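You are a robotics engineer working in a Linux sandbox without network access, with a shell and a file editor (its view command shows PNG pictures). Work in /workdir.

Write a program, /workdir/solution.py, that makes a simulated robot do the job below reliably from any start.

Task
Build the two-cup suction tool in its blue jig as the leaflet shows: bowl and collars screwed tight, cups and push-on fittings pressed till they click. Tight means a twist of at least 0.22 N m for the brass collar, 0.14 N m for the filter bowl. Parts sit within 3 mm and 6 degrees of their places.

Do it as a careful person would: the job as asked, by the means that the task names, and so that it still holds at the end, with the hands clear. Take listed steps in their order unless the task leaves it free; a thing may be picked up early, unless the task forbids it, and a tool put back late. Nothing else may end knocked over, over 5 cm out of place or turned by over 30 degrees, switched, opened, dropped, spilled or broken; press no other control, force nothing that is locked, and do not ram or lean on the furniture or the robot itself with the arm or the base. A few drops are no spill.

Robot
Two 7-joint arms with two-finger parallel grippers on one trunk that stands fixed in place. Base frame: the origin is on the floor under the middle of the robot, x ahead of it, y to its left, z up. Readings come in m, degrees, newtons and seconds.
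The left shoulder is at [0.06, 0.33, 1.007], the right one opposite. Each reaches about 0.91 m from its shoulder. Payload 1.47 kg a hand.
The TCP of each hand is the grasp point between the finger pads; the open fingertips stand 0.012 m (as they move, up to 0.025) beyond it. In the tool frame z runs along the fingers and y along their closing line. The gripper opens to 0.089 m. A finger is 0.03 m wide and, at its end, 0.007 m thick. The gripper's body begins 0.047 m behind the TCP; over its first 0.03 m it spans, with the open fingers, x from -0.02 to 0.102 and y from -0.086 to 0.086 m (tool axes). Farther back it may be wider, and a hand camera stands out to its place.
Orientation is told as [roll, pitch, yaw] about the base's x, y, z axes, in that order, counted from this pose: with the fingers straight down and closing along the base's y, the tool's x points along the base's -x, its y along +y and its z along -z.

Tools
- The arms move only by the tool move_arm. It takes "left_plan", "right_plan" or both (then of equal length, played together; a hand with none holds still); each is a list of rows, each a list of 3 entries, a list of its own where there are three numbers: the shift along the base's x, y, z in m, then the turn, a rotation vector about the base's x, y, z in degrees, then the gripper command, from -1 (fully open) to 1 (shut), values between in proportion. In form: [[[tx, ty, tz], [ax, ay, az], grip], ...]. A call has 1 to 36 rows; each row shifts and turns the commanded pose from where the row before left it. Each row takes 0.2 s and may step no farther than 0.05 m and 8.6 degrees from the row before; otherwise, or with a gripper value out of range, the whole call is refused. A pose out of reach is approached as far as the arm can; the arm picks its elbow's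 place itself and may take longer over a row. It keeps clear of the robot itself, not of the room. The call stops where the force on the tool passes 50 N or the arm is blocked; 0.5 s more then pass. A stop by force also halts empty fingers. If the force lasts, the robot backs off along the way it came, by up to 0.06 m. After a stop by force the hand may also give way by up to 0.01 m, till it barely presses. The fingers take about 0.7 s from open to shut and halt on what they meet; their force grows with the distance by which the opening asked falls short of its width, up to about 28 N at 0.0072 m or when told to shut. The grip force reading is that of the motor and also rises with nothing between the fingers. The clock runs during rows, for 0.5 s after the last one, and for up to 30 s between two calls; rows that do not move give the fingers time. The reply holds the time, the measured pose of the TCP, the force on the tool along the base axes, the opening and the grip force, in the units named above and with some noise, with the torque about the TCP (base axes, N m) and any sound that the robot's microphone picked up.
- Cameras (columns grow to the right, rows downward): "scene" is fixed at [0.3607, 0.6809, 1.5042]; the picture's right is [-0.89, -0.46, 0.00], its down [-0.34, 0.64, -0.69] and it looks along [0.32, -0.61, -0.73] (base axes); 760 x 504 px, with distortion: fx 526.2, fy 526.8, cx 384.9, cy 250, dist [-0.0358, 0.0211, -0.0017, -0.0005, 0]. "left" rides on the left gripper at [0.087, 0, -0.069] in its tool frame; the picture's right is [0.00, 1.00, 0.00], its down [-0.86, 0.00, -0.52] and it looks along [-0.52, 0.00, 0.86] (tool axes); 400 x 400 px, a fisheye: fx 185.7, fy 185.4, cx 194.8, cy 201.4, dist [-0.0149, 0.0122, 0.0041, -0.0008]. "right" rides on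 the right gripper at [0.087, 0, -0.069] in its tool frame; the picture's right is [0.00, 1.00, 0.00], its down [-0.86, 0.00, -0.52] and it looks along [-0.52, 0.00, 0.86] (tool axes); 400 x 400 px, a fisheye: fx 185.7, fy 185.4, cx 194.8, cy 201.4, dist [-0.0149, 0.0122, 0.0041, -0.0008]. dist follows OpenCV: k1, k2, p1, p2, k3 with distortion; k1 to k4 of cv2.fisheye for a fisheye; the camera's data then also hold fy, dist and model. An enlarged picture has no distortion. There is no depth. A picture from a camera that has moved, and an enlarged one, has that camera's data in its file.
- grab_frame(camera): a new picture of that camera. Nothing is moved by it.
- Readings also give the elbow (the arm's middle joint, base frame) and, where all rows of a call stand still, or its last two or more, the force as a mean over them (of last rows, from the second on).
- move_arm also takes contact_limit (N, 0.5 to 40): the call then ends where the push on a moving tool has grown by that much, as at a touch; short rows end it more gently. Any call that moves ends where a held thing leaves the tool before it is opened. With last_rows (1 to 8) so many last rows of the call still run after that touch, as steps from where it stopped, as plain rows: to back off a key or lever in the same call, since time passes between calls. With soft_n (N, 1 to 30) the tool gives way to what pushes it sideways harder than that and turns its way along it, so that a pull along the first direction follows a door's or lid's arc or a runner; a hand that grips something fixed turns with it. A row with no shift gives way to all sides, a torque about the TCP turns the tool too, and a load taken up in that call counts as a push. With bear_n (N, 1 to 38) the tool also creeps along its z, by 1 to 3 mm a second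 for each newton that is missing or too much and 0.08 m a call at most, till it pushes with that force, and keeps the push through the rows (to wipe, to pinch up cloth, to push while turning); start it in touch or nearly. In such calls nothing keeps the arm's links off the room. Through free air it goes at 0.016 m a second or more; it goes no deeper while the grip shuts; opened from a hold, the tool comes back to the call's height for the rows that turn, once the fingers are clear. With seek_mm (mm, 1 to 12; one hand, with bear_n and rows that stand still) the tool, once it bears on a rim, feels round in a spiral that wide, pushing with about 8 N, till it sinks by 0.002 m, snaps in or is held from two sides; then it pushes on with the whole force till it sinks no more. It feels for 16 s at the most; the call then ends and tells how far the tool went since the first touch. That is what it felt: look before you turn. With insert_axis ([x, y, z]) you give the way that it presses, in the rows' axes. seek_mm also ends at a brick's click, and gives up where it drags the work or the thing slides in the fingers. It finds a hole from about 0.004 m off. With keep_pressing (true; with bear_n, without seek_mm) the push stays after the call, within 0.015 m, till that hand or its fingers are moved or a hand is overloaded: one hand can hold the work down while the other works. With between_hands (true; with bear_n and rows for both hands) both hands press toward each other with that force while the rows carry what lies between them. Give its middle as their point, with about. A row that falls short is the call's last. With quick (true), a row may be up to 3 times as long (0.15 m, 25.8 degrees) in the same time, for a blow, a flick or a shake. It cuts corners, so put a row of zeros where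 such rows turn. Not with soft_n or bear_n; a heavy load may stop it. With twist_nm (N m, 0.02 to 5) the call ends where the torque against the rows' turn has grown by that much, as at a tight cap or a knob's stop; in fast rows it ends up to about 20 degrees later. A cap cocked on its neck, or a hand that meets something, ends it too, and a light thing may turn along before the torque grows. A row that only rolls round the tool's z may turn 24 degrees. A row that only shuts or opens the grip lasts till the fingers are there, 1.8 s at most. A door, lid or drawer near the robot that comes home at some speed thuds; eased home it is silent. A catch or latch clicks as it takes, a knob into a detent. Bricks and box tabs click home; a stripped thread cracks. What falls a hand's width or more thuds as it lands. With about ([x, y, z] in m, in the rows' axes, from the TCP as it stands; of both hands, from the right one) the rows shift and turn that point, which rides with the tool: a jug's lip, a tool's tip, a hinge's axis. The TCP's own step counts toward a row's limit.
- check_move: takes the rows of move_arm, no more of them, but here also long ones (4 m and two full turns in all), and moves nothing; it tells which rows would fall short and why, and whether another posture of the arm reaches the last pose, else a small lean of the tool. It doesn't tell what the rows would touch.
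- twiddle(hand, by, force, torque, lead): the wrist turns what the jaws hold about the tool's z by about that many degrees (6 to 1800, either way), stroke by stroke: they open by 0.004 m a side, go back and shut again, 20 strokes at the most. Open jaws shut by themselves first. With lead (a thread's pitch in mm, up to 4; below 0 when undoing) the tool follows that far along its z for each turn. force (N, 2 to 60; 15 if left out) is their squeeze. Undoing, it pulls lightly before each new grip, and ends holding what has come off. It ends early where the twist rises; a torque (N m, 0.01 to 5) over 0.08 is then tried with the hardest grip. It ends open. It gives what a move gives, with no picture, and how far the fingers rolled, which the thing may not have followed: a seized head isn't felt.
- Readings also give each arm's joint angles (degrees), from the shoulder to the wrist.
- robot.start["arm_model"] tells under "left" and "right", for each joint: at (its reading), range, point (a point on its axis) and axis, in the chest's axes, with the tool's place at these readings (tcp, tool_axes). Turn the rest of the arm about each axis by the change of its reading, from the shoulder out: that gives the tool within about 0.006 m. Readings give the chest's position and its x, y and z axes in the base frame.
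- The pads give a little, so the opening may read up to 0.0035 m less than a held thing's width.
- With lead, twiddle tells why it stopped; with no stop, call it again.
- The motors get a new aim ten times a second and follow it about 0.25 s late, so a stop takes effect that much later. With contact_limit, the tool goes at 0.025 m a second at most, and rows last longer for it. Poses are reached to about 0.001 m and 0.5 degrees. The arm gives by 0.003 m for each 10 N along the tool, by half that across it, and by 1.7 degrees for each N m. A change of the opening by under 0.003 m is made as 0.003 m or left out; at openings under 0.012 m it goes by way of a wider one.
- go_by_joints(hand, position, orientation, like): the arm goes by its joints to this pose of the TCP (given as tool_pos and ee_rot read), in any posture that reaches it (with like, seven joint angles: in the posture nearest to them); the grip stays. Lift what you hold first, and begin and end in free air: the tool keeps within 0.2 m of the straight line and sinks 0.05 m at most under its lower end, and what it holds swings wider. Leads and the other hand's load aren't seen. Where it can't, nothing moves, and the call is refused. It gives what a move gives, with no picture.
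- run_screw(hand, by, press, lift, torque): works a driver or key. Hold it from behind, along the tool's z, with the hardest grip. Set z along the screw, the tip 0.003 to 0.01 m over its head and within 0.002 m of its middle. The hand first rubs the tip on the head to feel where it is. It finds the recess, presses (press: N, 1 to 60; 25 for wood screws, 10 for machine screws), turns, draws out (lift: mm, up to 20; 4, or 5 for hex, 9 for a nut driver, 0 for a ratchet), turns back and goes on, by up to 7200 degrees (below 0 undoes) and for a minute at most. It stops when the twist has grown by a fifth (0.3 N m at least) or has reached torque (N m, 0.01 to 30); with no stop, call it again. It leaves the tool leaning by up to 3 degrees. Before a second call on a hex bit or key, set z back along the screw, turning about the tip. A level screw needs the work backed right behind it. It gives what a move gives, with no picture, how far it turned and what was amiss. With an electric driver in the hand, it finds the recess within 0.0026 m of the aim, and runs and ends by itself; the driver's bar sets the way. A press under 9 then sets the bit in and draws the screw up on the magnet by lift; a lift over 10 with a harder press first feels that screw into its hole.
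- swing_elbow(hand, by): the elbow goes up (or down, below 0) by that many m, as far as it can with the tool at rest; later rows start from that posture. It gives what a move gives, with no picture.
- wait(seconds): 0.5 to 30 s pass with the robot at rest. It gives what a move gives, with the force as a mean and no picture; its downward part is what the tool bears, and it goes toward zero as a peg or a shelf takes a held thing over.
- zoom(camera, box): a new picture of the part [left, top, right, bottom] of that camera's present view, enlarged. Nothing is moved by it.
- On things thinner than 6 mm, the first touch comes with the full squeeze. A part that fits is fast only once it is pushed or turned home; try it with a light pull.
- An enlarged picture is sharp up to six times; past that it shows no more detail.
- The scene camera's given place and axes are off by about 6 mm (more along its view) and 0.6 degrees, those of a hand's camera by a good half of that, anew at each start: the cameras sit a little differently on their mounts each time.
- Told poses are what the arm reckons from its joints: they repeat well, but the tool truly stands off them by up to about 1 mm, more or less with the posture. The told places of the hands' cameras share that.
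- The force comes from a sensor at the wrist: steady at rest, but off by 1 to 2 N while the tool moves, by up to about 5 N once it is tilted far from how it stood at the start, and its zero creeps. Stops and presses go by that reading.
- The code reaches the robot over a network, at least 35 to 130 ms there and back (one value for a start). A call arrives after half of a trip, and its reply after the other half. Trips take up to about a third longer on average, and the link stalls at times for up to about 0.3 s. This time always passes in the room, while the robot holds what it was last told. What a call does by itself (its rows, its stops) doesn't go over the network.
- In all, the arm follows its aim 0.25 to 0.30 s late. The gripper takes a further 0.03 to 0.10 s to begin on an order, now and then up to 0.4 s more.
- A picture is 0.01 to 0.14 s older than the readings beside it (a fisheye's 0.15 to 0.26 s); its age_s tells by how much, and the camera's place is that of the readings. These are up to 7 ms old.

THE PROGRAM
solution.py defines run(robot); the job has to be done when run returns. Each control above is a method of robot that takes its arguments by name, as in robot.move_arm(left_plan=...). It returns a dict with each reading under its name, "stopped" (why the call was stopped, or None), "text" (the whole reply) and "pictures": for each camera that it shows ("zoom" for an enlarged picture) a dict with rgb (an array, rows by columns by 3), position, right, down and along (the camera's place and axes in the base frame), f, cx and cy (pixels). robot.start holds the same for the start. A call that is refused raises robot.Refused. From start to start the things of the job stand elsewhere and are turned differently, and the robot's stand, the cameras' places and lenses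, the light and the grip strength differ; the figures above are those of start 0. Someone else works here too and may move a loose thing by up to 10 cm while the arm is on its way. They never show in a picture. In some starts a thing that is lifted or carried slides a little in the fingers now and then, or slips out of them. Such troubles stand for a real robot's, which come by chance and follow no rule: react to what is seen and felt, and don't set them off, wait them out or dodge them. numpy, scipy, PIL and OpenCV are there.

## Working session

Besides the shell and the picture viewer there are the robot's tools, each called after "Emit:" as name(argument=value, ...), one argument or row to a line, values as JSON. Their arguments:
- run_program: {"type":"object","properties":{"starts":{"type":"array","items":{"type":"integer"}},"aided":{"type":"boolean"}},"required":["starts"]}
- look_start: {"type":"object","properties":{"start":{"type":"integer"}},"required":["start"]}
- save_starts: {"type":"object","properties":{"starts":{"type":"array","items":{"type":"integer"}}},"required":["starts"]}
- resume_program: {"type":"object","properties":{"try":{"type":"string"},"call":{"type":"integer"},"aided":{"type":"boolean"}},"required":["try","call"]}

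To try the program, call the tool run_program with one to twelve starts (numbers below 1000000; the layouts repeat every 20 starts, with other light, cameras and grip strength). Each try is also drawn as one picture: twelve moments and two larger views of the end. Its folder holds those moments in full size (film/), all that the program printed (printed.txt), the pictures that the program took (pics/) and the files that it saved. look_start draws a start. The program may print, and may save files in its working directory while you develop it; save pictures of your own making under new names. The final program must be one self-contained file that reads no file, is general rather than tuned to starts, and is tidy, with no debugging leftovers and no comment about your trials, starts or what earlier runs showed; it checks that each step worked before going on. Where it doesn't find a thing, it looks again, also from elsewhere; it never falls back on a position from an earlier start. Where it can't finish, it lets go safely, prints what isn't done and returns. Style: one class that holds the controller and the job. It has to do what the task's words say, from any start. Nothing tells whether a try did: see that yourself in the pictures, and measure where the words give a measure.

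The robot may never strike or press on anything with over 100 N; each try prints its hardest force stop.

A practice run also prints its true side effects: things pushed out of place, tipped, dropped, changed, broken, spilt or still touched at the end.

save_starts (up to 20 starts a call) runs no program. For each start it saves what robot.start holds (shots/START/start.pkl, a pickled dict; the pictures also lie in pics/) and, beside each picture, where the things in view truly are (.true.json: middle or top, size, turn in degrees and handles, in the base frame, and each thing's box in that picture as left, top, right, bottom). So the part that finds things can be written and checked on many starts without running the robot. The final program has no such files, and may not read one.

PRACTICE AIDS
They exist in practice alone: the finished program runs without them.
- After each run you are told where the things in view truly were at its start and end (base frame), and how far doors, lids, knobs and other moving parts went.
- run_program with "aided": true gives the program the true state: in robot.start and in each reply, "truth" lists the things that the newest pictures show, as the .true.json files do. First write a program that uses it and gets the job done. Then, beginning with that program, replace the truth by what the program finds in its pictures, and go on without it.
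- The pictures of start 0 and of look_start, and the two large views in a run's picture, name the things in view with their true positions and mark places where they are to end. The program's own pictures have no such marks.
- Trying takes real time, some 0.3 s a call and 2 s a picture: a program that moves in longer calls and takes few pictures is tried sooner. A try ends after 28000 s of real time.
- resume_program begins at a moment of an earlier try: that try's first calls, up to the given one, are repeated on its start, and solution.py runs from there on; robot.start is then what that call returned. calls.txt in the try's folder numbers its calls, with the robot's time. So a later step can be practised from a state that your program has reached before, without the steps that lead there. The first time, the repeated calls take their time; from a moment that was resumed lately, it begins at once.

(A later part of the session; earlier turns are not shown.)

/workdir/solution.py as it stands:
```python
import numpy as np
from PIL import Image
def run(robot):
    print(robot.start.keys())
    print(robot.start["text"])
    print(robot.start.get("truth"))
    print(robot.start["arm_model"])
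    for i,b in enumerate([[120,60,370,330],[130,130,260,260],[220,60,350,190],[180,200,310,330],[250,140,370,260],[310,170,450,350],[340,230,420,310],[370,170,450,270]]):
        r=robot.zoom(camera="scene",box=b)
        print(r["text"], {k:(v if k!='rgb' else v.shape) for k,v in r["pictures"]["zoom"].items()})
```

View /workdir/dev/leaflet.png

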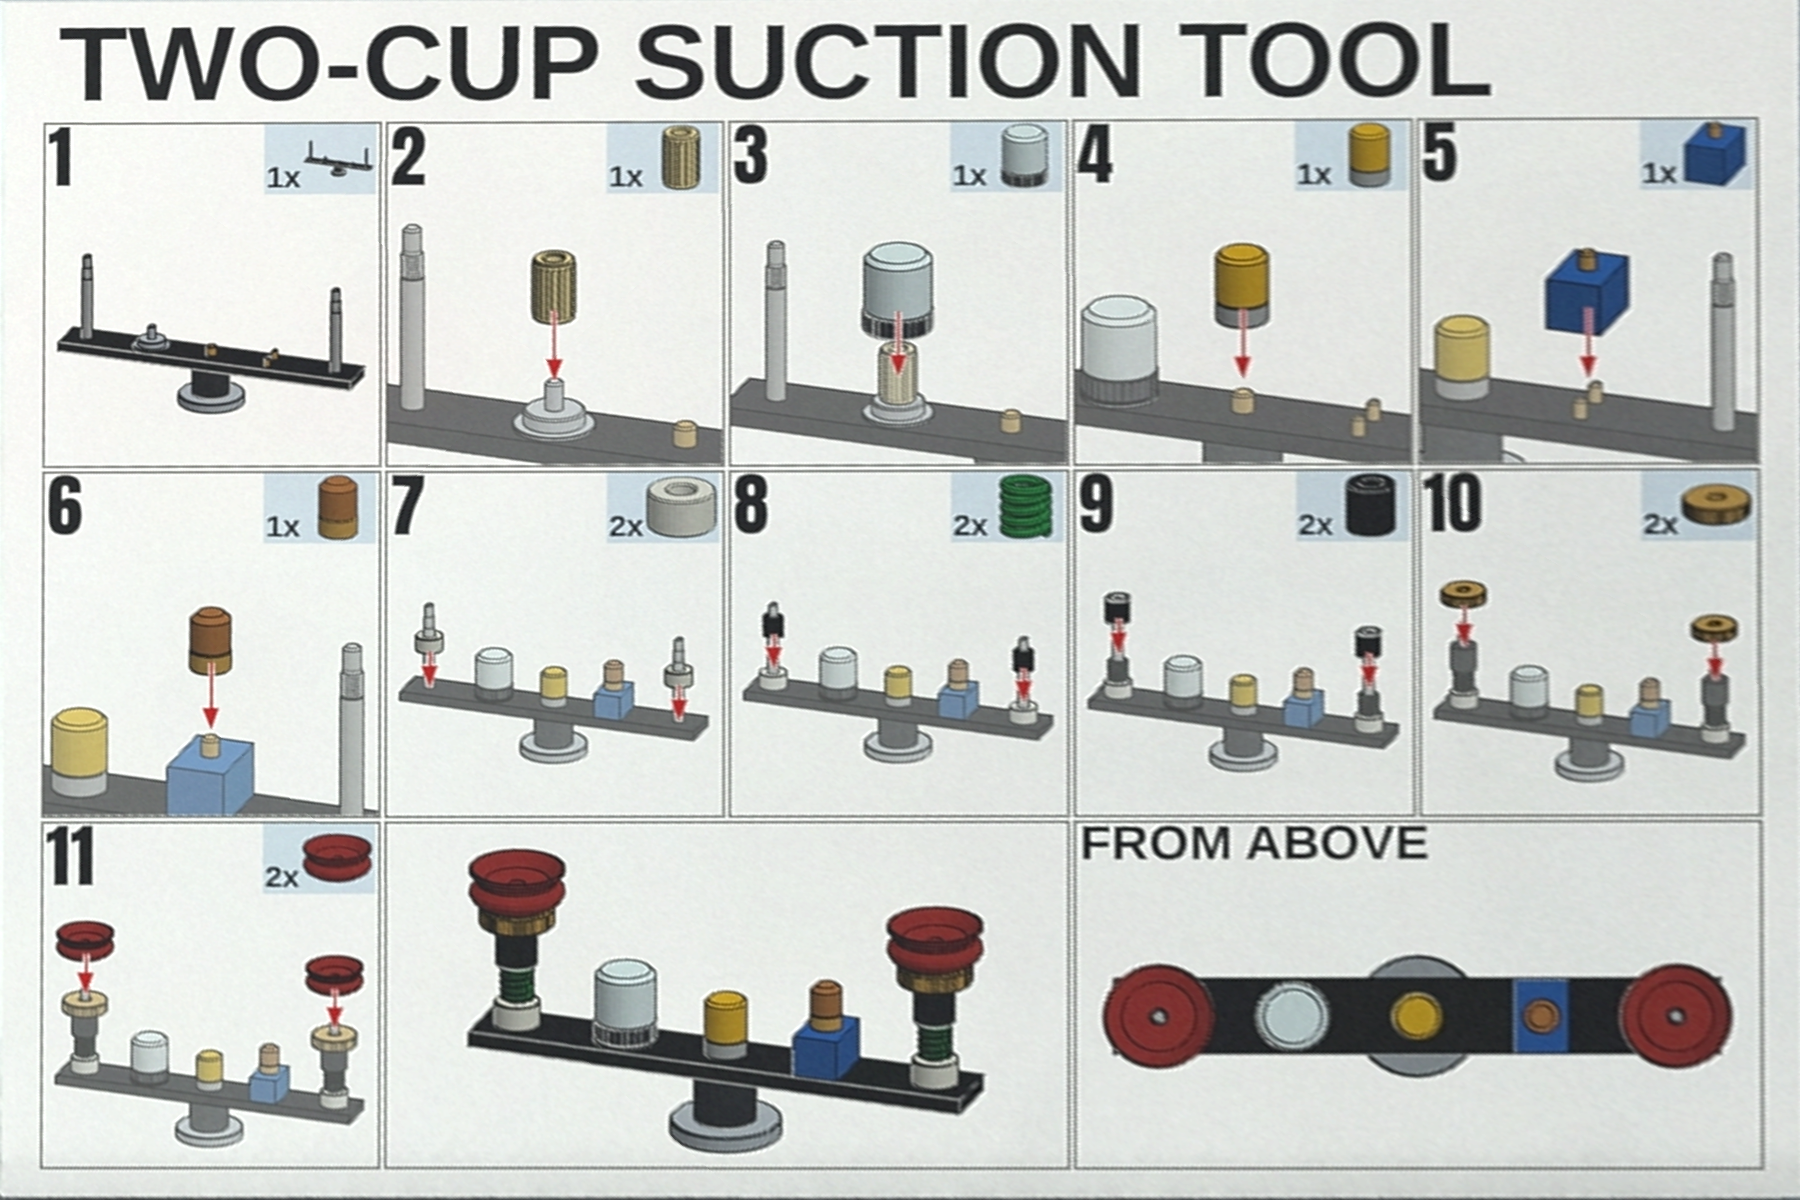

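View /workdir/dev/scenes0.png

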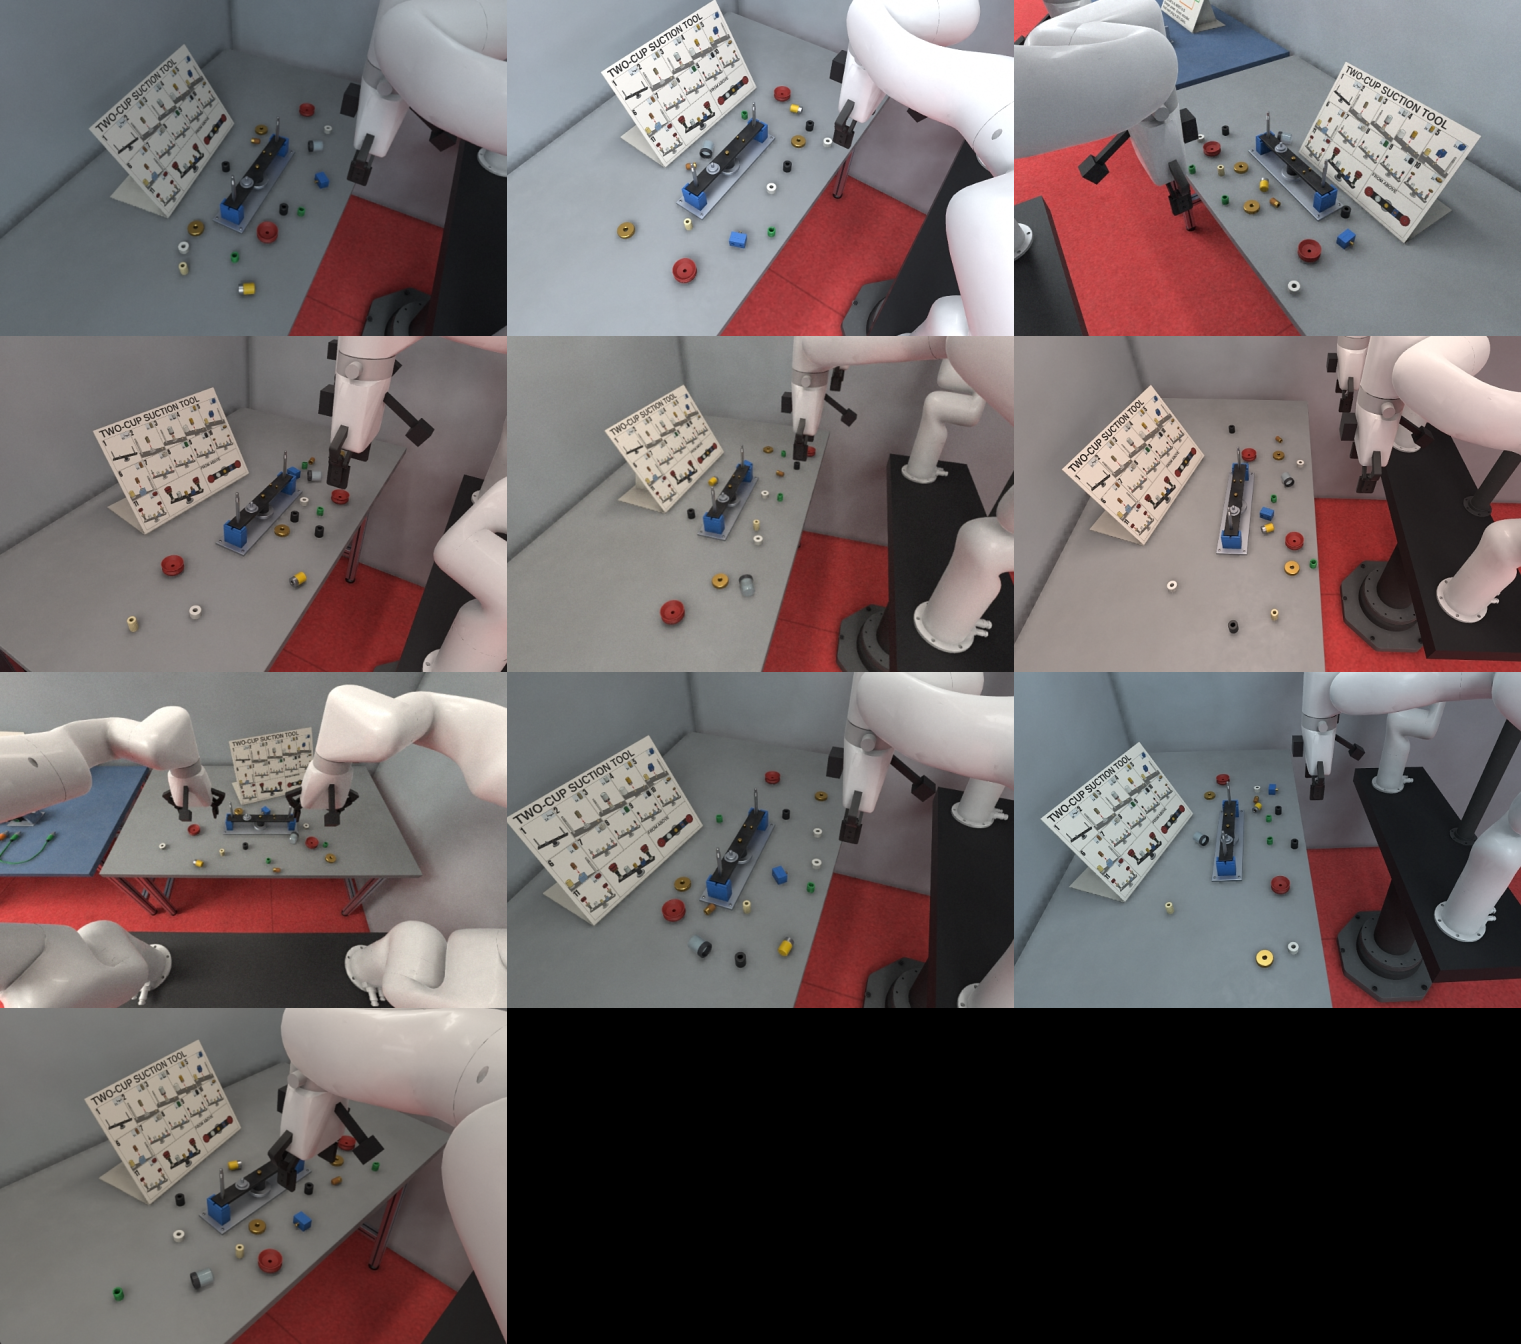

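```bash
cd /workdir; cat > dev/a2.py <<'EOF'
import json,numpy as np,pickle,collections
allp=collections.defaultdict(list)
for s in range(20):
    seen={}
    for c in ['scene','left','right']:
        for t in json.load(open(f'shots/{s}/pics/000_{c}.true.json'))['things']:
            seen[(t['name'],tuple(t['centre']))]=t
    st=pickle.load(open(f'shots/{s}/start.pkl','rb'))
    print(s,len(seen),st['left_tool_pos'],st['right_tool_pos'],st['chest position'],st['pictures']['scene']['position'],st['pictures']['scene']['rgb'].shape,st['pictures']['left']['rgb'].shape,st['pictures']['left']['f'],st['pictures']['left'].get('model'))
    for k,t in seen.items(): allp[t['name']].append((s,t))
for n,l in allp.items():
    print(n)
    c=np.array([t['centre'] for s,t in l]); print('  range',c.min(0),c.max(0))
    print('  ',collections.Counter([(t['tilt'],tuple(t['size']),round(t['foot_top_z'][1]-t['foot_top_z'][0],3)) for s,t in l]))
    if n in('tool bar',): 
        for s,t in l: print('    ',s,t['centre'],t['yaw'],t['foot_top_z'])
    if n in('filter bowl','vacuum sensor','vacuum ejector','bronze silencer'):
        print('    ',[(s,t['centre'][:2],t['yaw']) for s,t in l])
EOF
python3 dev/a2.py
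```

```text
0 16 [0.4012, 0.2313, 1.0988] [0.3818, -0.0855, 1.0593] [0.0, -0.0, 1.0071] [0.3607 0.6809 1.5042] (504, 760, 3) (400, 400, 3) 185.7 fisheye
1 15 [0.3596, 0.1547, 1.1246] [0.4312, -0.1677, 1.0644] [-0.0, 0.0002, 1.0071] [0.2226 0.6358 1.6155] (504, 760, 3) (400, 400, 3) 185.7 fisheye
2 15 [0.3707, 0.2775, 1.1211] [0.3904, -0.0332, 1.06] [0.0001, -0.0001, 1.0069] [ 0.2889 -0.4613  1.4678] (504, 760, 3) (400, 400, 3) 185.7 fisheye
3 16 [0.334, 0.3197, 1.1187] [0.4626, -0.0153, 1.1008] [-0.0001, 0.0001, 1.007] [0.1752 0.8541 1.4351] (504, 760, 3) (400, 400, 3) 185.7 fisheye
4 16 [0.4405, 0.1421, 1.0471] [0.4057, -0.2228, 1.0878] [0.0, -0.0001, 1.0069] [0.3413 0.8318 1.414 ] (504, 760, 3) (400, 400, 3) 185.7 fisheye
5 16 [0.3882, 0.2511, 1.1239] [0.3796, -0.0982, 1.0676] [-0.0002, 0.0002, 1.0071] [0.5495 0.7447 1.5711] (504, 760, 3) (400, 400, 3) 185.7 fisheye
6 16 [0.4276, 0.1788, 1.0402] [0.3628, -0.1478, 1.0952] [0.0001, 0.0001, 1.007] [-2.3800e-02  3.0000e-04  1.4942e+00] (504, 760, 3) (400, 400, 3) 185.7 fisheye
7 16 [0.3966, 0.2392, 1.077] [0.3826, -0.0827, 1.07] [-0.0, -0.0001, 1.007] [0.3789 0.7664 1.4928] (504, 760, 3) (400, 400, 3) 185.7 fisheye
8 16 [0.4422, 0.1336, 1.053] [0.3618, -0.1495, 1.1155] [-0.0, -0.0001, 1.007] [0.5721 0.8513 1.5194] (504, 760, 3) (400, 400, 3) 185.7 fisheye
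9 16 [0.4115, 0.2121, 1.0883] [0.4333, -0.1635, 1.0679] [-0.0002, -0.0001, 1.0069] [0.1338 0.6087 1.4766] (504, 760, 3) (400, 400, 3) 185.7 fisheye
10 16 [0.4302, 0.171, 1.0641] [0.4046, -0.2244, 1.0802] [0.0001, -0.0002, 1.0071] [0.1053 0.7865 1.4669] (504, 760, 3) (400, 400, 3) 185.7 fisheye
11 15 [0.3552, 0.297, 1.1124] [0.3872, -0.0624, 1.0748] [0.0001, 0.0001, 1.0068] [0.4668 0.779  1.6466] (504, 760, 3) (400, 400, 3) 185.7 fisheye
12 15 [0.369, 0.1305, 1.0945] [0.4087, -0.217, 1.0459] [-0.0002, -0.0, 1.0069] [0.3793 0.692  1.5188] (504, 760, 3) (400, 400, 3) 185.7 fisheye
13 15 [0.3681, 0.1351, 1.1192] [0.3805, -0.2633, 1.105] [0.0002, -0.0001, 1.007] [0.3129 0.7068 1.457 ] (504, 760, 3) (400, 400, 3) 185.7 fisheye
14 16 [0.43, 0.1703, 1.0717] [0.3613, -0.1497, 1.0995] [0.0, 0.0, 1.0072] [0.012  0.6772 1.4998] (504, 760, 3) (400, 400, 3) 185.7 fisheye
15 15 [0.3793, 0.2653, 1.0679] [0.386, -0.0684, 1.0918] [0.0, 0.0001, 1.0071] [0.2394 0.8416 1.4052] (504, 760, 3) (400, 400, 3) 185.7 fisheye
16 16 [0.3596, 0.1536, 1.1104] [0.3652, -0.141, 1.0994] [-0.0, 0.0, 1.0069] [0.2037 0.8565 1.4689] (504, 760, 3) (400, 400, 3) 185.7 fisheye
17 16 [0.382, 0.0865, 1.0768] [0.3319, -0.208, 1.1303] [0.0003, 0.0, 1.0071] [0.135  0.7442 1.4681] (504, 760, 3) (400, 400, 3) 185.7 fisheye
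18 16 [0.3297, 0.2114, 1.1348] [0.3885, -0.0485, 1.0483] [0.0001, -0.0001, 1.007] [0.3359 0.7495 1.4934] (504, 760, 3) (400, 400, 3) 185.7 fisheye
19 15 [0.4437, 0.4032, 1.0749] [0.3868, -0.0635, 1.1332] [-0.0002, 0.0, 1.007] [0.6013 0.8943 1.4326] (504, 760, 3) (400, 400, 3) 185.7 fisheye
guide bush
  range [ 0.443 -0.365  0.748] [0.826 0.539 0.748]
   Counter({(0, (0.026, 0.026, 0.016), 0.016): 40})
stem spring
  range [ 0.438 -0.315  0.752] [0.804 0.522 0.752]
   Counter({(0, (0.02, 0.019, 0.024), 0.024): 40})
stem sleeve
  range [ 0.42  -0.369  0.753] [0.821 0.494 0.753]
   Counter({(0, (0.024, 0.024, 0.026), 0.026): 40})
filter element
  range [ 0.449 -0.125  0.755] [0.827 0.563 0.755]
   Counter({(0, (0.018, 0.018, 0.03), 0.03): 20})
brass collar
  range [ 0.456 -0.365  0.746] [0.787 0.503 0.746]
   Counter({(0, (0.042, 0.042, 0.012), 0.012): 40})
bellows cup
  range [ 0.469 -0.381  0.752] [0.79  0.519 0.752]
   Counter({(0, (0.054, 0.054, 0.024), 0.024): 40})
filter bowl
  range [ 0.455 -0.165  0.757] [0.859 0.484 0.757]
   Counter({(91, (0.035, 0.035, 0.044), 0.035): 20})
     [(0, [0.584, -0.12], -148.0), (1, [0.767, 0.128], -62.0), (2, [0.859, 0.288], -49.0), (3, [0.585, -0.165], -148.0), (4, [0.52, 0.355], 118.0), (5, [0.521, -0.089], -66.0), (6, [0.554, -0.154], 155.0), (7, [0.661, 0.382], -18.0), (8, [0.774, -0.017], -40.0), (9, [0.565, 0.327], -108.0), (10, [0.501, 0.262], -5.0), (11, [0.549, -0.079], 25.0), (12, [0.56, 0.347], 95.0), (13, [0.556, -0.005], -26.0), (14, [0.455, 0.013], -162.0), (15, [0.569, 0.484], 125.0), (16, [0.627, 0.35], 90.0), (17, [0.511, 0.217], -85.0), (18, [0.53, 0.359], 106.0), (19, [0.747, 0.119], -75.0)]
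vacuum sensor
  range [ 0.426 -0.266  0.752] [0.801 0.389 0.752]
   Counter({(90, (0.024, 0.024, 0.036), 0.024): 20})
     [(0, [0.552, 0.385], -148.0), (1, [0.645, -0.163], 15.0), (2, [0.689, 0.15], -126.0), (3, [0.428, 0.266], -111.0), (4, [0.783, -0.053], 80.0), (5, [0.58, 0.119], -155.0), (6, [0.426, 0.242], -109.0), (7, [0.482, 0.319], 79.0), (8, [0.588, -0.183], -115.0), (9, [0.801, 0.016], 63.0), (10, [0.577, -0.266], 166.0), (11, [0.799, 0.191], -57.0), (12, [0.629, 0.234], 80.0), (13, [0.589, -0.254], -126.0), (14, [0.736, 0.226], 65.0), (15, [0.59, 0.226], 166.0), (16, [0.744, 0.105], 100.0), (17, [0.544, -0.265], 56.0), (18, [0.627, 0.389], 178.0), (19, [0.563, 0.052], -124.0)]
vacuum ejector
  range [ 0.464 -0.299  0.753] [0.751 0.34  0.753]
   Counter({(90, (0.026, 0.038, 0.035), 0.026): 20})
     [(0, [0.521, 0.005], 47.0), (1, [0.525, 0.303], -67.0), (2, [0.751, -0.12], -83.0), (3, [0.652, -0.153], -108.0), (4, [0.698, -0.189], -117.0), (5, [0.582, 0.059], -111.0), (6, [0.721, -0.033], 129.0), (7, [0.555, 0.119], -137.0), (8, [0.523, -0.299], 172.0), (9, [0.525, 0.05], 84.0), (10, [0.543, 0.34], 159.0), (11, [0.607, -0.188], 98.0), (12, [0.633, -0.075], -6.0), (13, [0.597, 0.07], -51.0), (14, [0.563, 0.306], 60.0), (15, [0.589, -0.103], 69.0), (16, [0.464, 0.041], -174.0), (17, [0.552, -0.167], -16.0), (18, [0.602, -0.088], 103.0), (19, [0.617, -0.056], 12.0)]
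bronze silencer
  range [ 0.398 -0.398  0.749] [0.774 0.279 0.749]
   Counter({(91, (0.018, 0.018, 0.028), 0.018): 20})
     [(0, [0.766, -0.062], -165.0), (1, [0.77, 0.197], 46.0), (2, [0.677, 0.081], 101.0), (3, [0.64, -0.262], -82.0), (4, [0.565, -0.173], 166.0), (5, [0.554, -0.316], -51.0), (6, [0.398, -0.073], -91.0), (7, [0.686, 0.279], -109.0), (8, [0.591, -0.239], 79.0), (9, [0.559, -0.141], 75.0), (10, [0.515, -0.254], -18.0), (11, [0.595, 0.094], 21.0), (12, [0.768, -0.18], 132.0), (13, [0.642, -0.398], -41.0), (14, [0.52, -0.03], -90.0), (15, [0.646, 0.09], -101.0), (16, [0.771, -0.201], -18.0), (17, [0.774, -0.32], 56.0), (18, [0.542, 0.141], 12.0), (19, [0.771, -0.21], 6.0)]
tool bar
  range [ 0.63  -0.01   0.825] [0.68  0.09  0.825]
   Counter({(0, (0.294, 0.063, 0.143), 0.143): 13})
     0 [0.68, 0.09, 0.825] -90.0 [0.754, 0.897]
     3 [0.63, 0.09, 0.825] -90.0 [0.754, 0.897]
     4 [0.68, 0.04, 0.825] -90.0 [0.754, 0.897]
     5 [0.68, 0.04, 0.825] -90.0 [0.754, 0.897]
     6 [0.63, -0.01, 0.825] -90.0 [0.754, 0.897]
     7 [0.68, 0.09, 0.825] -90.0 [0.754, 0.897]
     8 [0.68, -0.01, 0.825] -90.0 [0.754, 0.897]
     9 [0.68, 0.04, 0.825] -90.0 [0.754, 0.897]
     10 [0.68, 0.09, 0.825] -90.0 [0.754, 0.897]
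     14 [0.63, 0.09, 0.825] -90.0 [0.754, 0.897]
     16 [0.63, 0.09, 0.825] -90.0 [0.754, 0.897]
     17 [0.68, 0.04, 0.825] -90.0 [0.754, 0.897]
     18 [0.68, 0.09, 0.825] -90.0 [0.754, 0.897]
```

View /workdir/dev/scenes1.png

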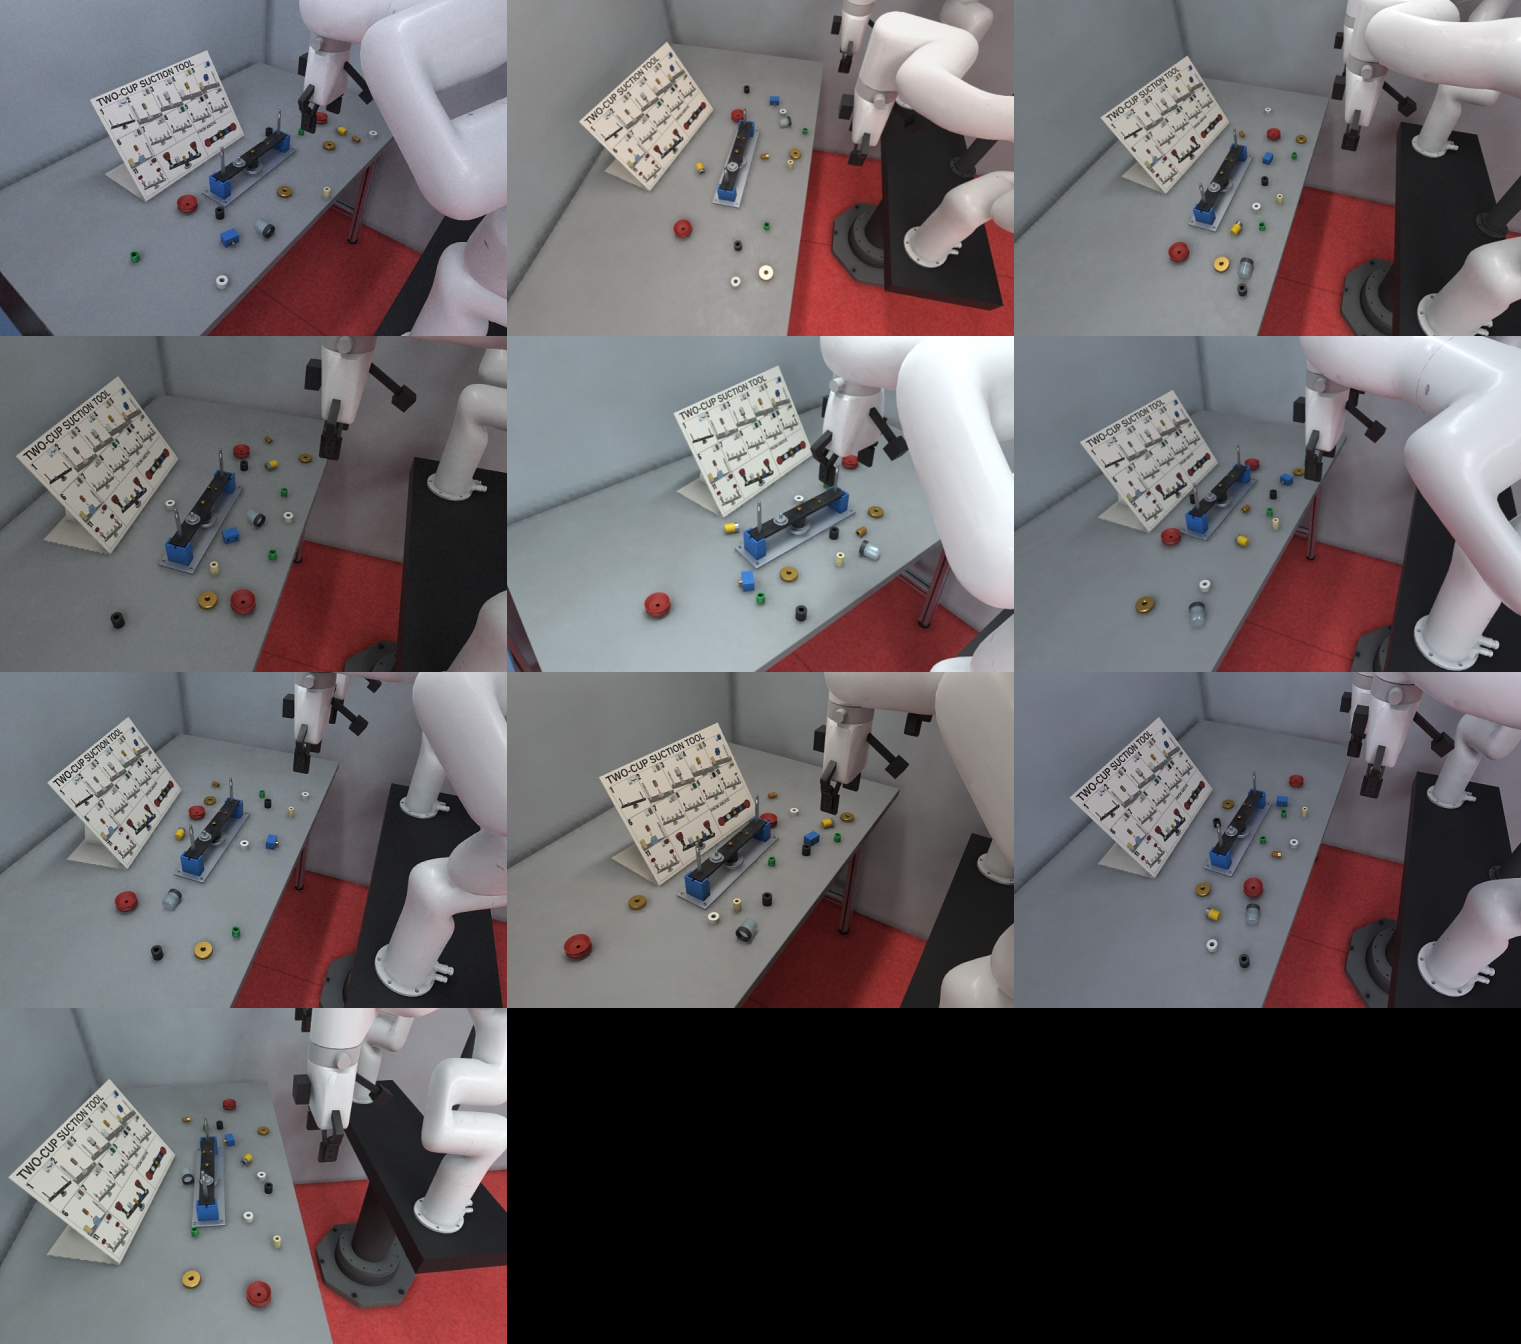

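Emit:
look_start(
  start=2,
)

```text
time: 0.0
left_tool_pos: [0.3707, 0.2775, 1.1211]
left_ee_rot: [0.0, 0.0, 0.0]
left_force: [0.0, 0.0, 0.0]
left_moment: [0.0, 0.0, 0.0]
left_width: 0.0887
left_finger_force: 0.1
left_joint angles: [49.3, -35.3, -26.2, 119.1, -14.8, 93.3, -153.4]
left_elbow: [-0.008, 0.4437, 1.2731]
right_tool_pos: [0.3904, -0.0332, 1.06]
right_ee_rot: [0.0, 0.0, 0.0]
right_force: [0.0, 0.0, 0.0]
right_moment: [0.0, 0.0, 0.0]
right_width: 0.0887
right_finger_force: 0.1
right_joint angles: [38.0, -7.0, 3.6, 109.3, 0.5, 77.7, -138.5]
right_elbow: [0.0709, -0.317, 1.3041]
chest position: [0.0001, -0.0001, 1.0069]
chest axes: [[1.0, 0.0004, 0.0], [-0.0004, 1.0, 0.0], [0.0, 0.0, 1.0]]
pictures: runs/003_start2/pics/000_scene.png, runs/003_start2/pics/000_right.png, runs/003_start2/pics/000_left.png
```

```bash
cd /workdir; cat > dev/base.py <<'EOF'
import numpy as np, pickle, time
from scipy.spatial.transform import Rotation as Rot
R0=np.diag([-1.,1.,-1.])
def rpy(r,p,y): return Rot.from_euler('xyz',[r,p,y],degrees=True).as_matrix()@R0
def ypose(yaw,tilt=0): return Rot.from_euler('z',yaw,degrees=True).as_matrix()@Rot.from_euler('y',tilt,degrees=True).as_matrix()@R0
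class B:
    def __init__(s,robot):
        s.r=robot; s.last=robot.start; s.g={'left':-1,'right':-1}; s.log=[]
        for h in s.g: s.g[h]=-1 if s.last[h+'_width']>0.085 else (1 if s.last[h+'_finger_force']>5 else 1-2*s.last[h+'_width']/0.089)
    def call(s,name,**k):
        r=getattr(s.r,name)(**k)
        if 'left_tool_pos' in r: s.last=r
        return r
    def pose(s,h): return np.array(s.last[h+'_tool_pos']),rpy(*s.last[h+'_ee_rot'])
    def show(s,h,tag=''):
        l=s.last
        print(tag,'t',l['time'],'p',l[h+'_tool_pos'],'r',l[h+'_ee_rot'],'F',l[h+'_force'],'M',l[h+'_moment'],'w',l[h+'_width'],'ff',l[h+'_finger_force'],'q',l[h+'_joint angles'],'stop',l['stopped'],'|',[x for x in l['text'].split('\n') if not x.startswith(('left_','right_','time','chest'))])
    def go(s,h,p=None,R=None,step=0.04,ang=8,**k):
        p0,Rc=s.pose(h)
        p=p0 if p is None else np.array(p,float); R=Rc if R is None else R
        rv=Rot.from_matrix(R@Rc.T).as_rotvec(degrees=True); d=p-p0
        n=int(max(1,np.ceil(np.linalg.norm(d)/step),np.ceil(np.linalg.norm(rv)/ang)))
        rows=[[list(d/n),list(rv/n),s.g[h]]]*n
        while rows:
            r=s.call('move_arm',**{h+'_plan':rows[:36]},**k); rows=rows[36:]
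        return r
    def grip(s,h,w):
        s.g[h]=float(np.clip(1-2*w/0.089,-1,1))
        return s.call('move_arm',**{h+'_plan':[[[0,0,0],[0,0,0],s.g[h]]]})
    def truth(s,name=None):
        return [t for t in s.last.get('truth',[]) if name is None or t['name']==name]
    def snap(s,h,box=None,tag=''):
        r=s.r.grab_frame(camera=h) if box is None else s.r.zoom(camera=h,box=box)
        pic=list(r['pictures'].values())[0]
        s.log.append(dict(tag=tag,cam=h,box=box,pic=pic,state={k:v for k,v in s.last.items() if k not in('pictures','arm_model')},truth=r.get('truth')))
        return r
    def save(s): pickle.dump(s.log,open('log.pkl','wb'))
EOF
cat > dev/e1.py <<'EOF'
def run(robot):
    b=B(robot)
    t=time.time()
    r=b.go('left',[0.45,0.35,1.1],ypose(30)); b.show('left'); print(r.keys(),r['pictures'].keys(),time.time()-t); print(r['text'])
    r=b.go('right',[0.62,0.05,1.0],ypose(0)); b.show('right')
    r=b.snap('right'); print(r.keys(),r['text'])
    r=b.snap('right',[100,100,300,300]); print(r.keys(),r['text'],{k:(v if k!='rgb' else v.shape) for k,v in r["pictures"]["zoom"].items()})
    r=b.snap('right',[0,0,400,400]); print(r.keys(),r['text'],{k:(v if k!='rgb' else v.shape) for k,v in r["pictures"]["zoom"].items()})
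    r=b.snap('right',[250,50,350,150]); print(r.keys(),r['text'],{k:(v if k!='rgb' else v.shape) for k,v in r["pictures"]["zoom"].items()})
    r=b.snap('right',[150,50,350,150]); print(r.keys(),r['text'],{k:(v if k!='rgb' else v.shape) for k,v in r["pictures"]["zoom"].items()})
    r=robot.check_move(right_plan=[[[0,0,0],[0,0,60],-1]]); print(r)
    r=robot.check_move(right_plan=[[[0,0,0],[0,0,-170],-1],[[0,0,0],[0,0,-170],-1]]); print(r)
    for w in [0.06,0.04,0.02,0]:
        b.grip('right',w); b.show('right')
        b.snap('right',[100,170,300,370])
    r=robot.wait(seconds=0.5); print(r['text'])
    b.save()
EOF
cat dev/base.py dev/e1.py > solution.py
```

```text
(no output)
```

Emit:
run_program(
  starts=[0],
  aided=true,
)

```text
start 0: the program ran to its end; ended at 12 s after 18 calls; force stops 0; side effects: none; picture: runs/004_start0/film.png
truly, at the start (base frame, m): guide bush middle [0.741, 0.364, 0.748], turned -86.0 degrees; stem spring middle [0.615, 0.33, 0.752], turned -62.0 degrees; stem sleeve middle [0.571, 0.147, 0.753], turned 82.0 degrees; guide bush middle [0.58, -0.223, 0.748], turned 138.0 degrees; stem spring middle [0.527, 0.132, 0.752], turned -135.0 degrees; stem sleeve middle [0.79, 0.083, 0.753], turned -176.0 degrees; filter element middle [0.705, 0.412, 0.755], turned 67.0 degrees; brass collar middle [0.748, 0.302, 0.746], turned -94.0 degrees; bellows cup middle [0.577, 0.233, 0.752], turned 13.0 degrees; brass collar middle [0.777, -0.123, 0.746], turned -43.0 degrees; bellows cup middle [0.68, -0.283, 0.752], turned -157.0 degrees; filter bowl middle [0.584, -0.12, 0.757], turned -148.0 degrees; vacuum sensor middle [0.552, 0.385, 0.752], turned -148.0 degrees; vacuum ejector middle [0.521, 0.005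, 0.753], turned 47.0 degrees; bronze silencer middle [0.766, -0.062, 0.749], turned -165.0 degrees; tool bar middle [0.68, 0.09, 0.825], turned -90.0 degrees
truly, at the end (base frame, m): guide bush middle [0.741, 0.364, 0.748], turned -86.0 degrees; stem spring middle [0.615, 0.33, 0.752], turned -62.0 degrees; stem sleeve middle [0.571, 0.147, 0.753], turned 82.0 degrees; guide bush middle [0.58, -0.223, 0.748], turned 138.0 degrees; stem spring middle [0.527, 0.132, 0.752], turned -135.0 degrees; stem sleeve middle [0.79, 0.083, 0.753], turned -176.0 degrees; filter element middle [0.705, 0.412, 0.755], turned 67.0 degrees; brass collar middle [0.748, 0.302, 0.746], turned -94.0 degrees; bellows cup middle [0.577, 0.233, 0.752], turned 13.0 degrees; brass collar middle [0.777, -0.123, 0.746], turned -43.0 degrees; bellows cup middle [0.68, -0.283, 0.752], turned -157.0 degrees; filter bowl middle [0.584, -0.12, 0.757], turned -148.0 degrees; vacuum sensor middle [0.552, 0.385, 0.752], turned -148.0 degrees; vacuum ejector middle [0.521, 0.005, 0.753], turned 47.0 degrees; bronze silencer middle [0.766, -0.062, 0.749], turned -165.0 degrees; tool bar middle [0.68, 0.09, 0.825], turned -90.0 degrees
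'size': [0.054, 0.054, 0.024], 'yaw': -157.0, 'tilt': 0, 'foot_top_z': [0.74, 0.764]}, {'name': 'filter bowl', 'centre': [0.584, -0.12, 0.757], 'size': [0.035, 0.035, 0.044], 'yaw': -148.0, 'tilt': 91, 'foot_top_z': [0.74, 0.775]}, {'name': 'vacuum sensor', 'centre': [0.552, 0.385, 0.752], 'size': [0.024, 0.024, 0.036], 'yaw': -148.0, 'tilt': 90, 'foot_top_z': [0.74, 0.764]}, {'name': 'vacuum ejector', 'centre': [0.521, 0.005, 0.753], 'size': [0.026, 0.038, 0.035], 'yaw': 47.0, 'tilt': 90, 'foot_top_z': [0.74, 0.766]}, {'name': 'bronze silencer', 'centre': [0.766, -0.062, 0.749], 'size': [0.018, 0.018, 0.028], 'yaw': -165.0, 'tilt': 91, 'foot_top_z': [0.74, 0.758]}, {'name': 'tool bar', 'centre': [0.68, 0.09, 0.825], 'size': [0.294, 0.063, 0.143], 'yaw': -90.0, 'tilt': 0, 'foot_top_z': [0.754, 0.897]}], 'pictures': {}}
 t 7.3 p [0.6209, 0.05, 1.0001] r [0.0, 0.0, 0.0] F [0.0, -0.3, 0.1] M [0.05, 0.0, 0.0] w 0.0598 ff 0.0 q [35.9, 54.1, -6.1, 30.4, 5.0, 95.6, -147.2] stop None | ["right joints allow a turn about the tool's z of: [330.0, -30.0]"]
 t 8.7 p [0.6209, 0.05, 1.0002] r [0.0, 0.0, 0.0] F [-0.1, -0.1, 0.0] M [0.02, -0.01, 0.0] w 0.0399 ff 0.0 q [35.9, 54.1, -6.1, 30.4, 5.0, 95.6, -147.2] stop None | ["right joints allow a turn about the tool's z of: [330.0, -30.0]"]
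 t 9.8 p [0.6209, 0.05, 1.0002] r [0.0, 0.0, 0.0] F [0.0, -0.2, 0.0] M [0.04, 0.01, 0.0] w 0.0199 ff 0.1 q [35.9, 54.1, -6.1, 30.4, 5.0, 95.6, -147.2] stop None | ["right joints allow a turn about the tool's z of: [330.0, -30.0]"]
 t 11.2 p [0.6209, 0.05, 1.0002] r [0.0, 0.0, 0.0] F [-0.1, -0.2, -0.1] M [0.04, -0.01, 0.0] w 0.0 ff 22.6 q [35.9, 54.1, -6.1, 30.4, 5.0, 95.6, -147.2] stop None | ["right joints allow a turn about the tool's z of: [330.0, -30.0]"]
time: 12.3
left_tool_pos: [0.4498, 0.3501, 1.1002]
left_ee_rot: [0.0, 0.1, 29.9]
left_force: [0.1, 0.0, -0.5]
left_mean force: [0.09, 0.07, -0.39]
left_moment: [0.0, 0.02, 0.0]
left_width: 0.0889
left_finger_force: 0.0
left_joint angles: [74.7, -38.0, -54.0, 110.2, -29.8, 93.9, -124.9]
left_elbow: [0.0601, 0.4917, 1.2569]
right_tool_pos: [0.6209, 0.05, 1.0002]
right_ee_rot: [0.0, 0.0, 0.0]
right_force: [-0.1, -0.1, 0.1]
right_mean force: [-0.08, -0.21, -0.06]
right_moment: [0.02, -0.01, 0.0]
right_width: 0.0
right_finger_force: 22.4
right_joint angles: [35.9, 54.1, -6.1, 30.4, 5.0, 95.6, -147.2]
right_elbow: [0.2801, -0.1769, 1.1372]
chest position: [0.0, -0.0, 1.0071]
chest axes: [[1.0, 0.0, 0.0], [0.0, 1.0, 0.0], [0.0, 0.0, 1.0]]
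```

```bash
cd /workdir; d=$(ls -d runs/* | tail -1); ls $d $d/pics; cat $d/printed.txt $d/calls.txt | cut -c1-700
```

```text
runs/004_start0:
calls.txt
film
film.png
log.pkl
pics
printed.txt
solution.py

runs/004_start0/pics:
000_left.json
000_left.png
000_right.json
000_right.png
000_scene.json
000_scene.png
003_right.json
003_right.png
004_zoom.json
004_zoom.png
005_zoom.json
005_zoom.png
006_zoom.json
006_zoom.png
007_zoom.json
007_zoom.png
012_zoom.json
012_zoom.png
014_zoom.json
014_zoom.png
016_zoom.json
016_zoom.png
019_zoom.json
019_zoom.png
 t 1.4 p [0.4499, 0.3503, 1.1002] r [0.0, 0.1, 29.9] F [0.2, -0.3, -0.2] M [0.05, 0.04, -0.01] w 0.0889 ff 0.1 q [74.7, -38.0, -54.0, 110.2, -29.9, 93.9, -124.9] stop None | ["left joints allow a turn about the tool's z of: [90.0, -320.0]"]
dict_keys(['stopped', 'text', 'time', 'left_tool_pos', 'left_ee_rot', 'left_force', 'left_moment', 'left_width', 'left_finger_force', 'left_joint angles', 'left_elbow', 'right_tool_pos', 'right_ee_rot', 'right_force', 'right_moment', 'right_width', 'right_finger_force', 'right_joint angles', 'right_elbow', "left joints allow a turn about the tool's z of", 'chest position', 'chest axes', 'truth', 'pictures']) dict_keys([]) 0.6853909492492676
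time: 1.4
left_tool_pos: [0.4499, 0.3503, 1.1002]
left_ee_rot: [0.0, 0.1, 29.9]
left_force: [0.2, -0.3, -0.2]
left_moment: [0.05, 0.04, -0.01]
left_width: 0.0889
left_finger_force: 0.1
left_joint angles: [74.7, -38.0, -54.0, 110.2, -29.9, 93.9, -124.9]
left_elbow: [0.0599, 0.4921, 1.257]
right_tool_pos: [0.3819, -0.0855, 1.0593]
right_ee_rot: [0.0, 0.0, 0.0]
right_force: [-0.1, -0.3, -0.2]
right_moment: [0.04, -0.01, 0.01]
right_width: 0.0889
right_finger_force: 0.0
right_joint angles: [45.3, -14.7, -7.1, 116.9, -1.9, 77.6, -141.1]
right_elbow: [0.0478, -0.3521, 1.3042]
left joints allow a turn about the tool's z of: [90.0, -320.0]
chest position: [0.0, -0.0, 1.0071]
chest axes: [[1.0, 0.0, 0.0], [0.0, 1.0, 0.0], [0.0, 0.0, 1.0]]
 t 4.5 p [0.621, 0.0498, 1.0015] r [0.0, -0.1, 0.0] F [-0.1, -0.3, 0.3] M [0.06, -0.01, 0.0] w 0.0889 ff 0.0 q [35.9, 54.4, -6.1, 29.6, 5.0, 96.0, -147.2] stop None | ["right joints allow a turn about the tool's z of: [330.0, -30.0]"]
dict_keys(['stopped', 'text', 'taken', 'truth', 'pictures']) taken
dict_keys(['stopped', 'text', '1.56 times; it has an f, cx and cy of its own', 'truth', 'pictures']) 1.56 times; it has an f, cx and cy of its own {'position': array([0.534 , 0.049 , 1.0711]), 'right': array([1.2e-03, 1.0e+00, 3.0e-04]), 'down': array([ 0.8553, -0.0012,  0.5181]), 'along': array([ 5.181e-01, -4.000e-04, -8.553e-01]), 'f': 290.2, 'cx': 186.8, 'cy': 203.4, 'age_s': 0.184, 'rgb': (400, 400, 3)}
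dict_keys(['stopped', 'text', '0.50 times; it has an f, cx and cy of its own', 'truth', 'pictures']) 0.50 times; it has an f, cx and cy of its own {'position': array([0.534 , 0.049 , 1.0711]), 'right': array([1.2e-03, 1.0e+00, 2.0e-04]), 'down': array([ 0.8553, -0.0012,  0.5181]), 'along': array([ 5.181e-01, -4.000e-04, -8.553e-01]), 'f': 93.2, 'cx': 199.8, 'cy': 199.8, 'age_s': 0.184, 'rgb': (400, 400, 3)}
dict_keys(['stopped', 'text', '1.16 times; it has an f, cx and cy of its own', 'truth', 'pictures']) 1.16 times; it has an f, cx and cy of its own {'position': array([0.534, 0.049, 1.071]), 'right': array([1.1e-03, 1.0e+00, 2.0e-04]), 'down': array([ 0.8554, -0.0011,  0.518 ]), 'along': array([ 5.180e-01, -4.000e-04, -8.554e-01]), 'f': 216.2, 'cx': -63.8, 'cy': 463.4, 'age_s': 0.195, 'rgb': (400, 400, 3)}
dict_keys(['stopped', 'text', '0.87 times; it has an f, cx and cy of its own', 'truth', 'pictures']) 0.87 times; it has an f, cx and cy of its own {'position': array([0.534, 0.049, 1.071]), 'right': array([1.1e-03, 1.0e+00, 1.0e-04]), 'down': array([ 0.8554, -0.001 ,  0.518 ]), 'along': array([ 5.180e-01, -5.000e-04, -8.554e-01]), 'f': 162.0, 'cx': 52.4, 'cy': 347.2, 'age_s': 0.185, 'rgb': (400, 400, 3)}
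{'stopped': None, 'text': 'right hand would fall short: row 1 (row 1: joint 7 at its end (1 is at the shoulder); short by 0.002 m and 16.0 degrees; another posture of the arm reaches the last pose)', 'right hand would fall short': 'row 1 (row 1: joint 7 at its end (1 is at the shoulder); short by 0.002 m and 16.0 degrees; another posture of the arm reaches the last pose)', 'truth': [{'name': 'guide bush', 'centre': [0.741, 0.364, 0.748], 'size': [0.026, 0.026, 0.016], 'yaw': -86.0, 'tilt': 0, 'foot_top_z': [0.74, 0.756]}, {'name': 'stem spring', 'centre': [0.615, 0.33, 0.752], 'size': [0.02, 0.019, 0.024], 'yaw': -62.0, 'tilt': 0, 'foot_top_z': [0.74, 0.764]}, {'name': 'stem sleeve', 'centre
{'stopped': None, 'text': 'right hand would fall short: row 2 (row 2: joint 7 at its end (1 is at the shoulder); short by 0.0 m and 7.0 degrees; another posture of the arm reaches the last pose)', 'right hand would fall short': 'row 2 (row 2: joint 7 at its end (1 is at the shoulder); short by 0.0 m and 7.0 degrees; another posture of the arm reaches the last pose)', 'truth': [{'name': 'guide bush', 'centre': [0.741, 0.364, 0.748], 'size': [0.026, 0.026, 0.016], 'yaw': -86.0, 'tilt': 0, 'foot_top_z': [0.74, 0.756]}, {'name': 'stem spring', 'centre': [0.615, 0.33, 0.752], 'size': [0.02, 0.019, 0.024], 'yaw': -62.0, 'tilt': 0, 'foot_top_z': [0.74, 0.764]}, {'name': 'stem sleeve', 'centre': [0.
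 t 7.3 p [0.6209, 0.05, 1.0001] r [0.0, 0.0, 0.0] F [0.0, -0.3, 0.1] M [0.05, 0.0, 0.0] w 0.0598 ff 0.0 q [35.9, 54.1, -6.1, 30.4, 5.0, 95.6, -147.2] stop None | ["right joints allow a turn about the tool's z of: [330.0, -30.0]"]
 t 8.7 p [0.6209, 0.05, 1.0002] r [0.0, 0.0, 0.0] F [-0.1, -0.1, 0.0] M [0.02, -0.01, 0.0] w 0.0399 ff 0.0 q [35.9, 54.1, -6.1, 30.4, 5.0, 95.6, -147.2] stop None | ["right joints allow a turn about the tool's z of: [330.0, -30.0]"]
 t 9.8 p [0.6209, 0.05, 1.0002] r [0.0, 0.0, 0.0] F [0.0, -0.2, 0.0] M [0.04, 0.01, 0.0] w 0.0199 ff 0.1 q [35.9, 54.1, -6.1, 30.4, 5.0, 95.6, -147.2] stop None | ["right joints allow a turn about the tool's z of: [330.0, -30.0]"]
 t 11.2 p [0.6209, 0.05, 1.0002] r [0.0, 0.0, 0.0] F [-0.1, -0.2, -0.1] M [0.04, -0.01, 0.0] w 0.0 ff 22.6 q [35.9, 54.1, -6.1, 30.4, 5.0, 95.6, -147.2] stop None | ["right joints allow a turn about the tool's z of: [330.0, -30.0]"]
time: 12.3
left_tool_pos: [0.4498, 0.3501, 1.1002]
left_ee_rot: [0.0, 0.1, 29.9]
left_force: [0.1, 0.0, -0.5]
left_mean force: [0.09, 0.07, -0.39]
left_moment: [0.0, 0.02, 0.0]
left_width: 0.0889
left_finger_force: 0.0
left_joint angles: [74.7, -38.0, -54.0, 110.2, -29.8, 93.9, -124.9]
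left_elbow: [0.0601, 0.4917, 1.2569]
right_tool_pos: [0.6209, 0.05, 1.0002]
right_ee_rot: [0.0, 0.0, 0.0]
right_force: [-0.1, -0.1, 0.1]
right_mean force: [-0.08, -0.21, -0.06]
right_moment: [0.02, -0.01, 0.0]
right_width: 0.0
right_finger_force: 22.4
right_joint angles: [35.9, 54.1, -6.1, 30.4, 5.0, 95.6, -147.2]
right_elbow: [0.2801, -0.1769, 1.1372]
chest position: [0.0, -0.0, 1.0071]
chest axes: [[1.0, 0.0, 0.0], [0.0, 1.0, 0.0], [0.0, 0.0, 1.0]]
1 1.4 s move_arm
2 4.5 s move_arm
3 4.6 s grab_frame
4 4.8 s zoom
5 4.8 s zoom
6 5.0 s zoom
7 5.0 s zoom
8 5.2 s check_move
9 5.2 s check_move
10 7.3 s move_arm
11 7.4 s zoom
12 8.7 s move_arm
13 8.8 s zoom
14 9.8 s move_arm
15 9.9 s zoom
16 11.2 s move_arm
17 11.3 s zoom
18 12.3 s wait
```

```bash
cd /workdir; cat > dev/mont.py <<'EOF'
import sys,cv2,numpy as np
# usage: mont.py out cols size files...
out,cols,size=sys.argv[1],int(sys.argv[2]),int(sys.argv[3]); fs=sys.argv[4:]
ims=[]
for f in fs:
    im=cv2.imread(f); k=size/max(im.shape[:2]); im=cv2.resize(im,None,fx=k,fy=k,interpolation=cv2.INTER_AREA if k<1 else cv2.INTER_CUBIC)
    cv2.putText(im,f.split('/')[-1][:-4],(2,12),cv2.FONT_HERSHEY_SIMPLEX,0.4,(0,255,255),1); ims.append(im)
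h=max(i.shape[0] for i in ims); w=max(i.shape[1] for i in ims)
M=np.zeros((h*((len(ims)+cols-1)//cols),w*cols,3),np.uint8)
for i,im in enumerate(ims): M[i//cols*h:i//cols*h+im.shape[0],i%cols*w:i%cols*w+im.shape[1]]=im
cv2.imwrite(out,M)
EOF
d=runs/004_start0/pics; python3 dev/mont.py dev/m.png 3 400 $d/003_right.png $d/0*zoom.png
```

```text
(no output)
```

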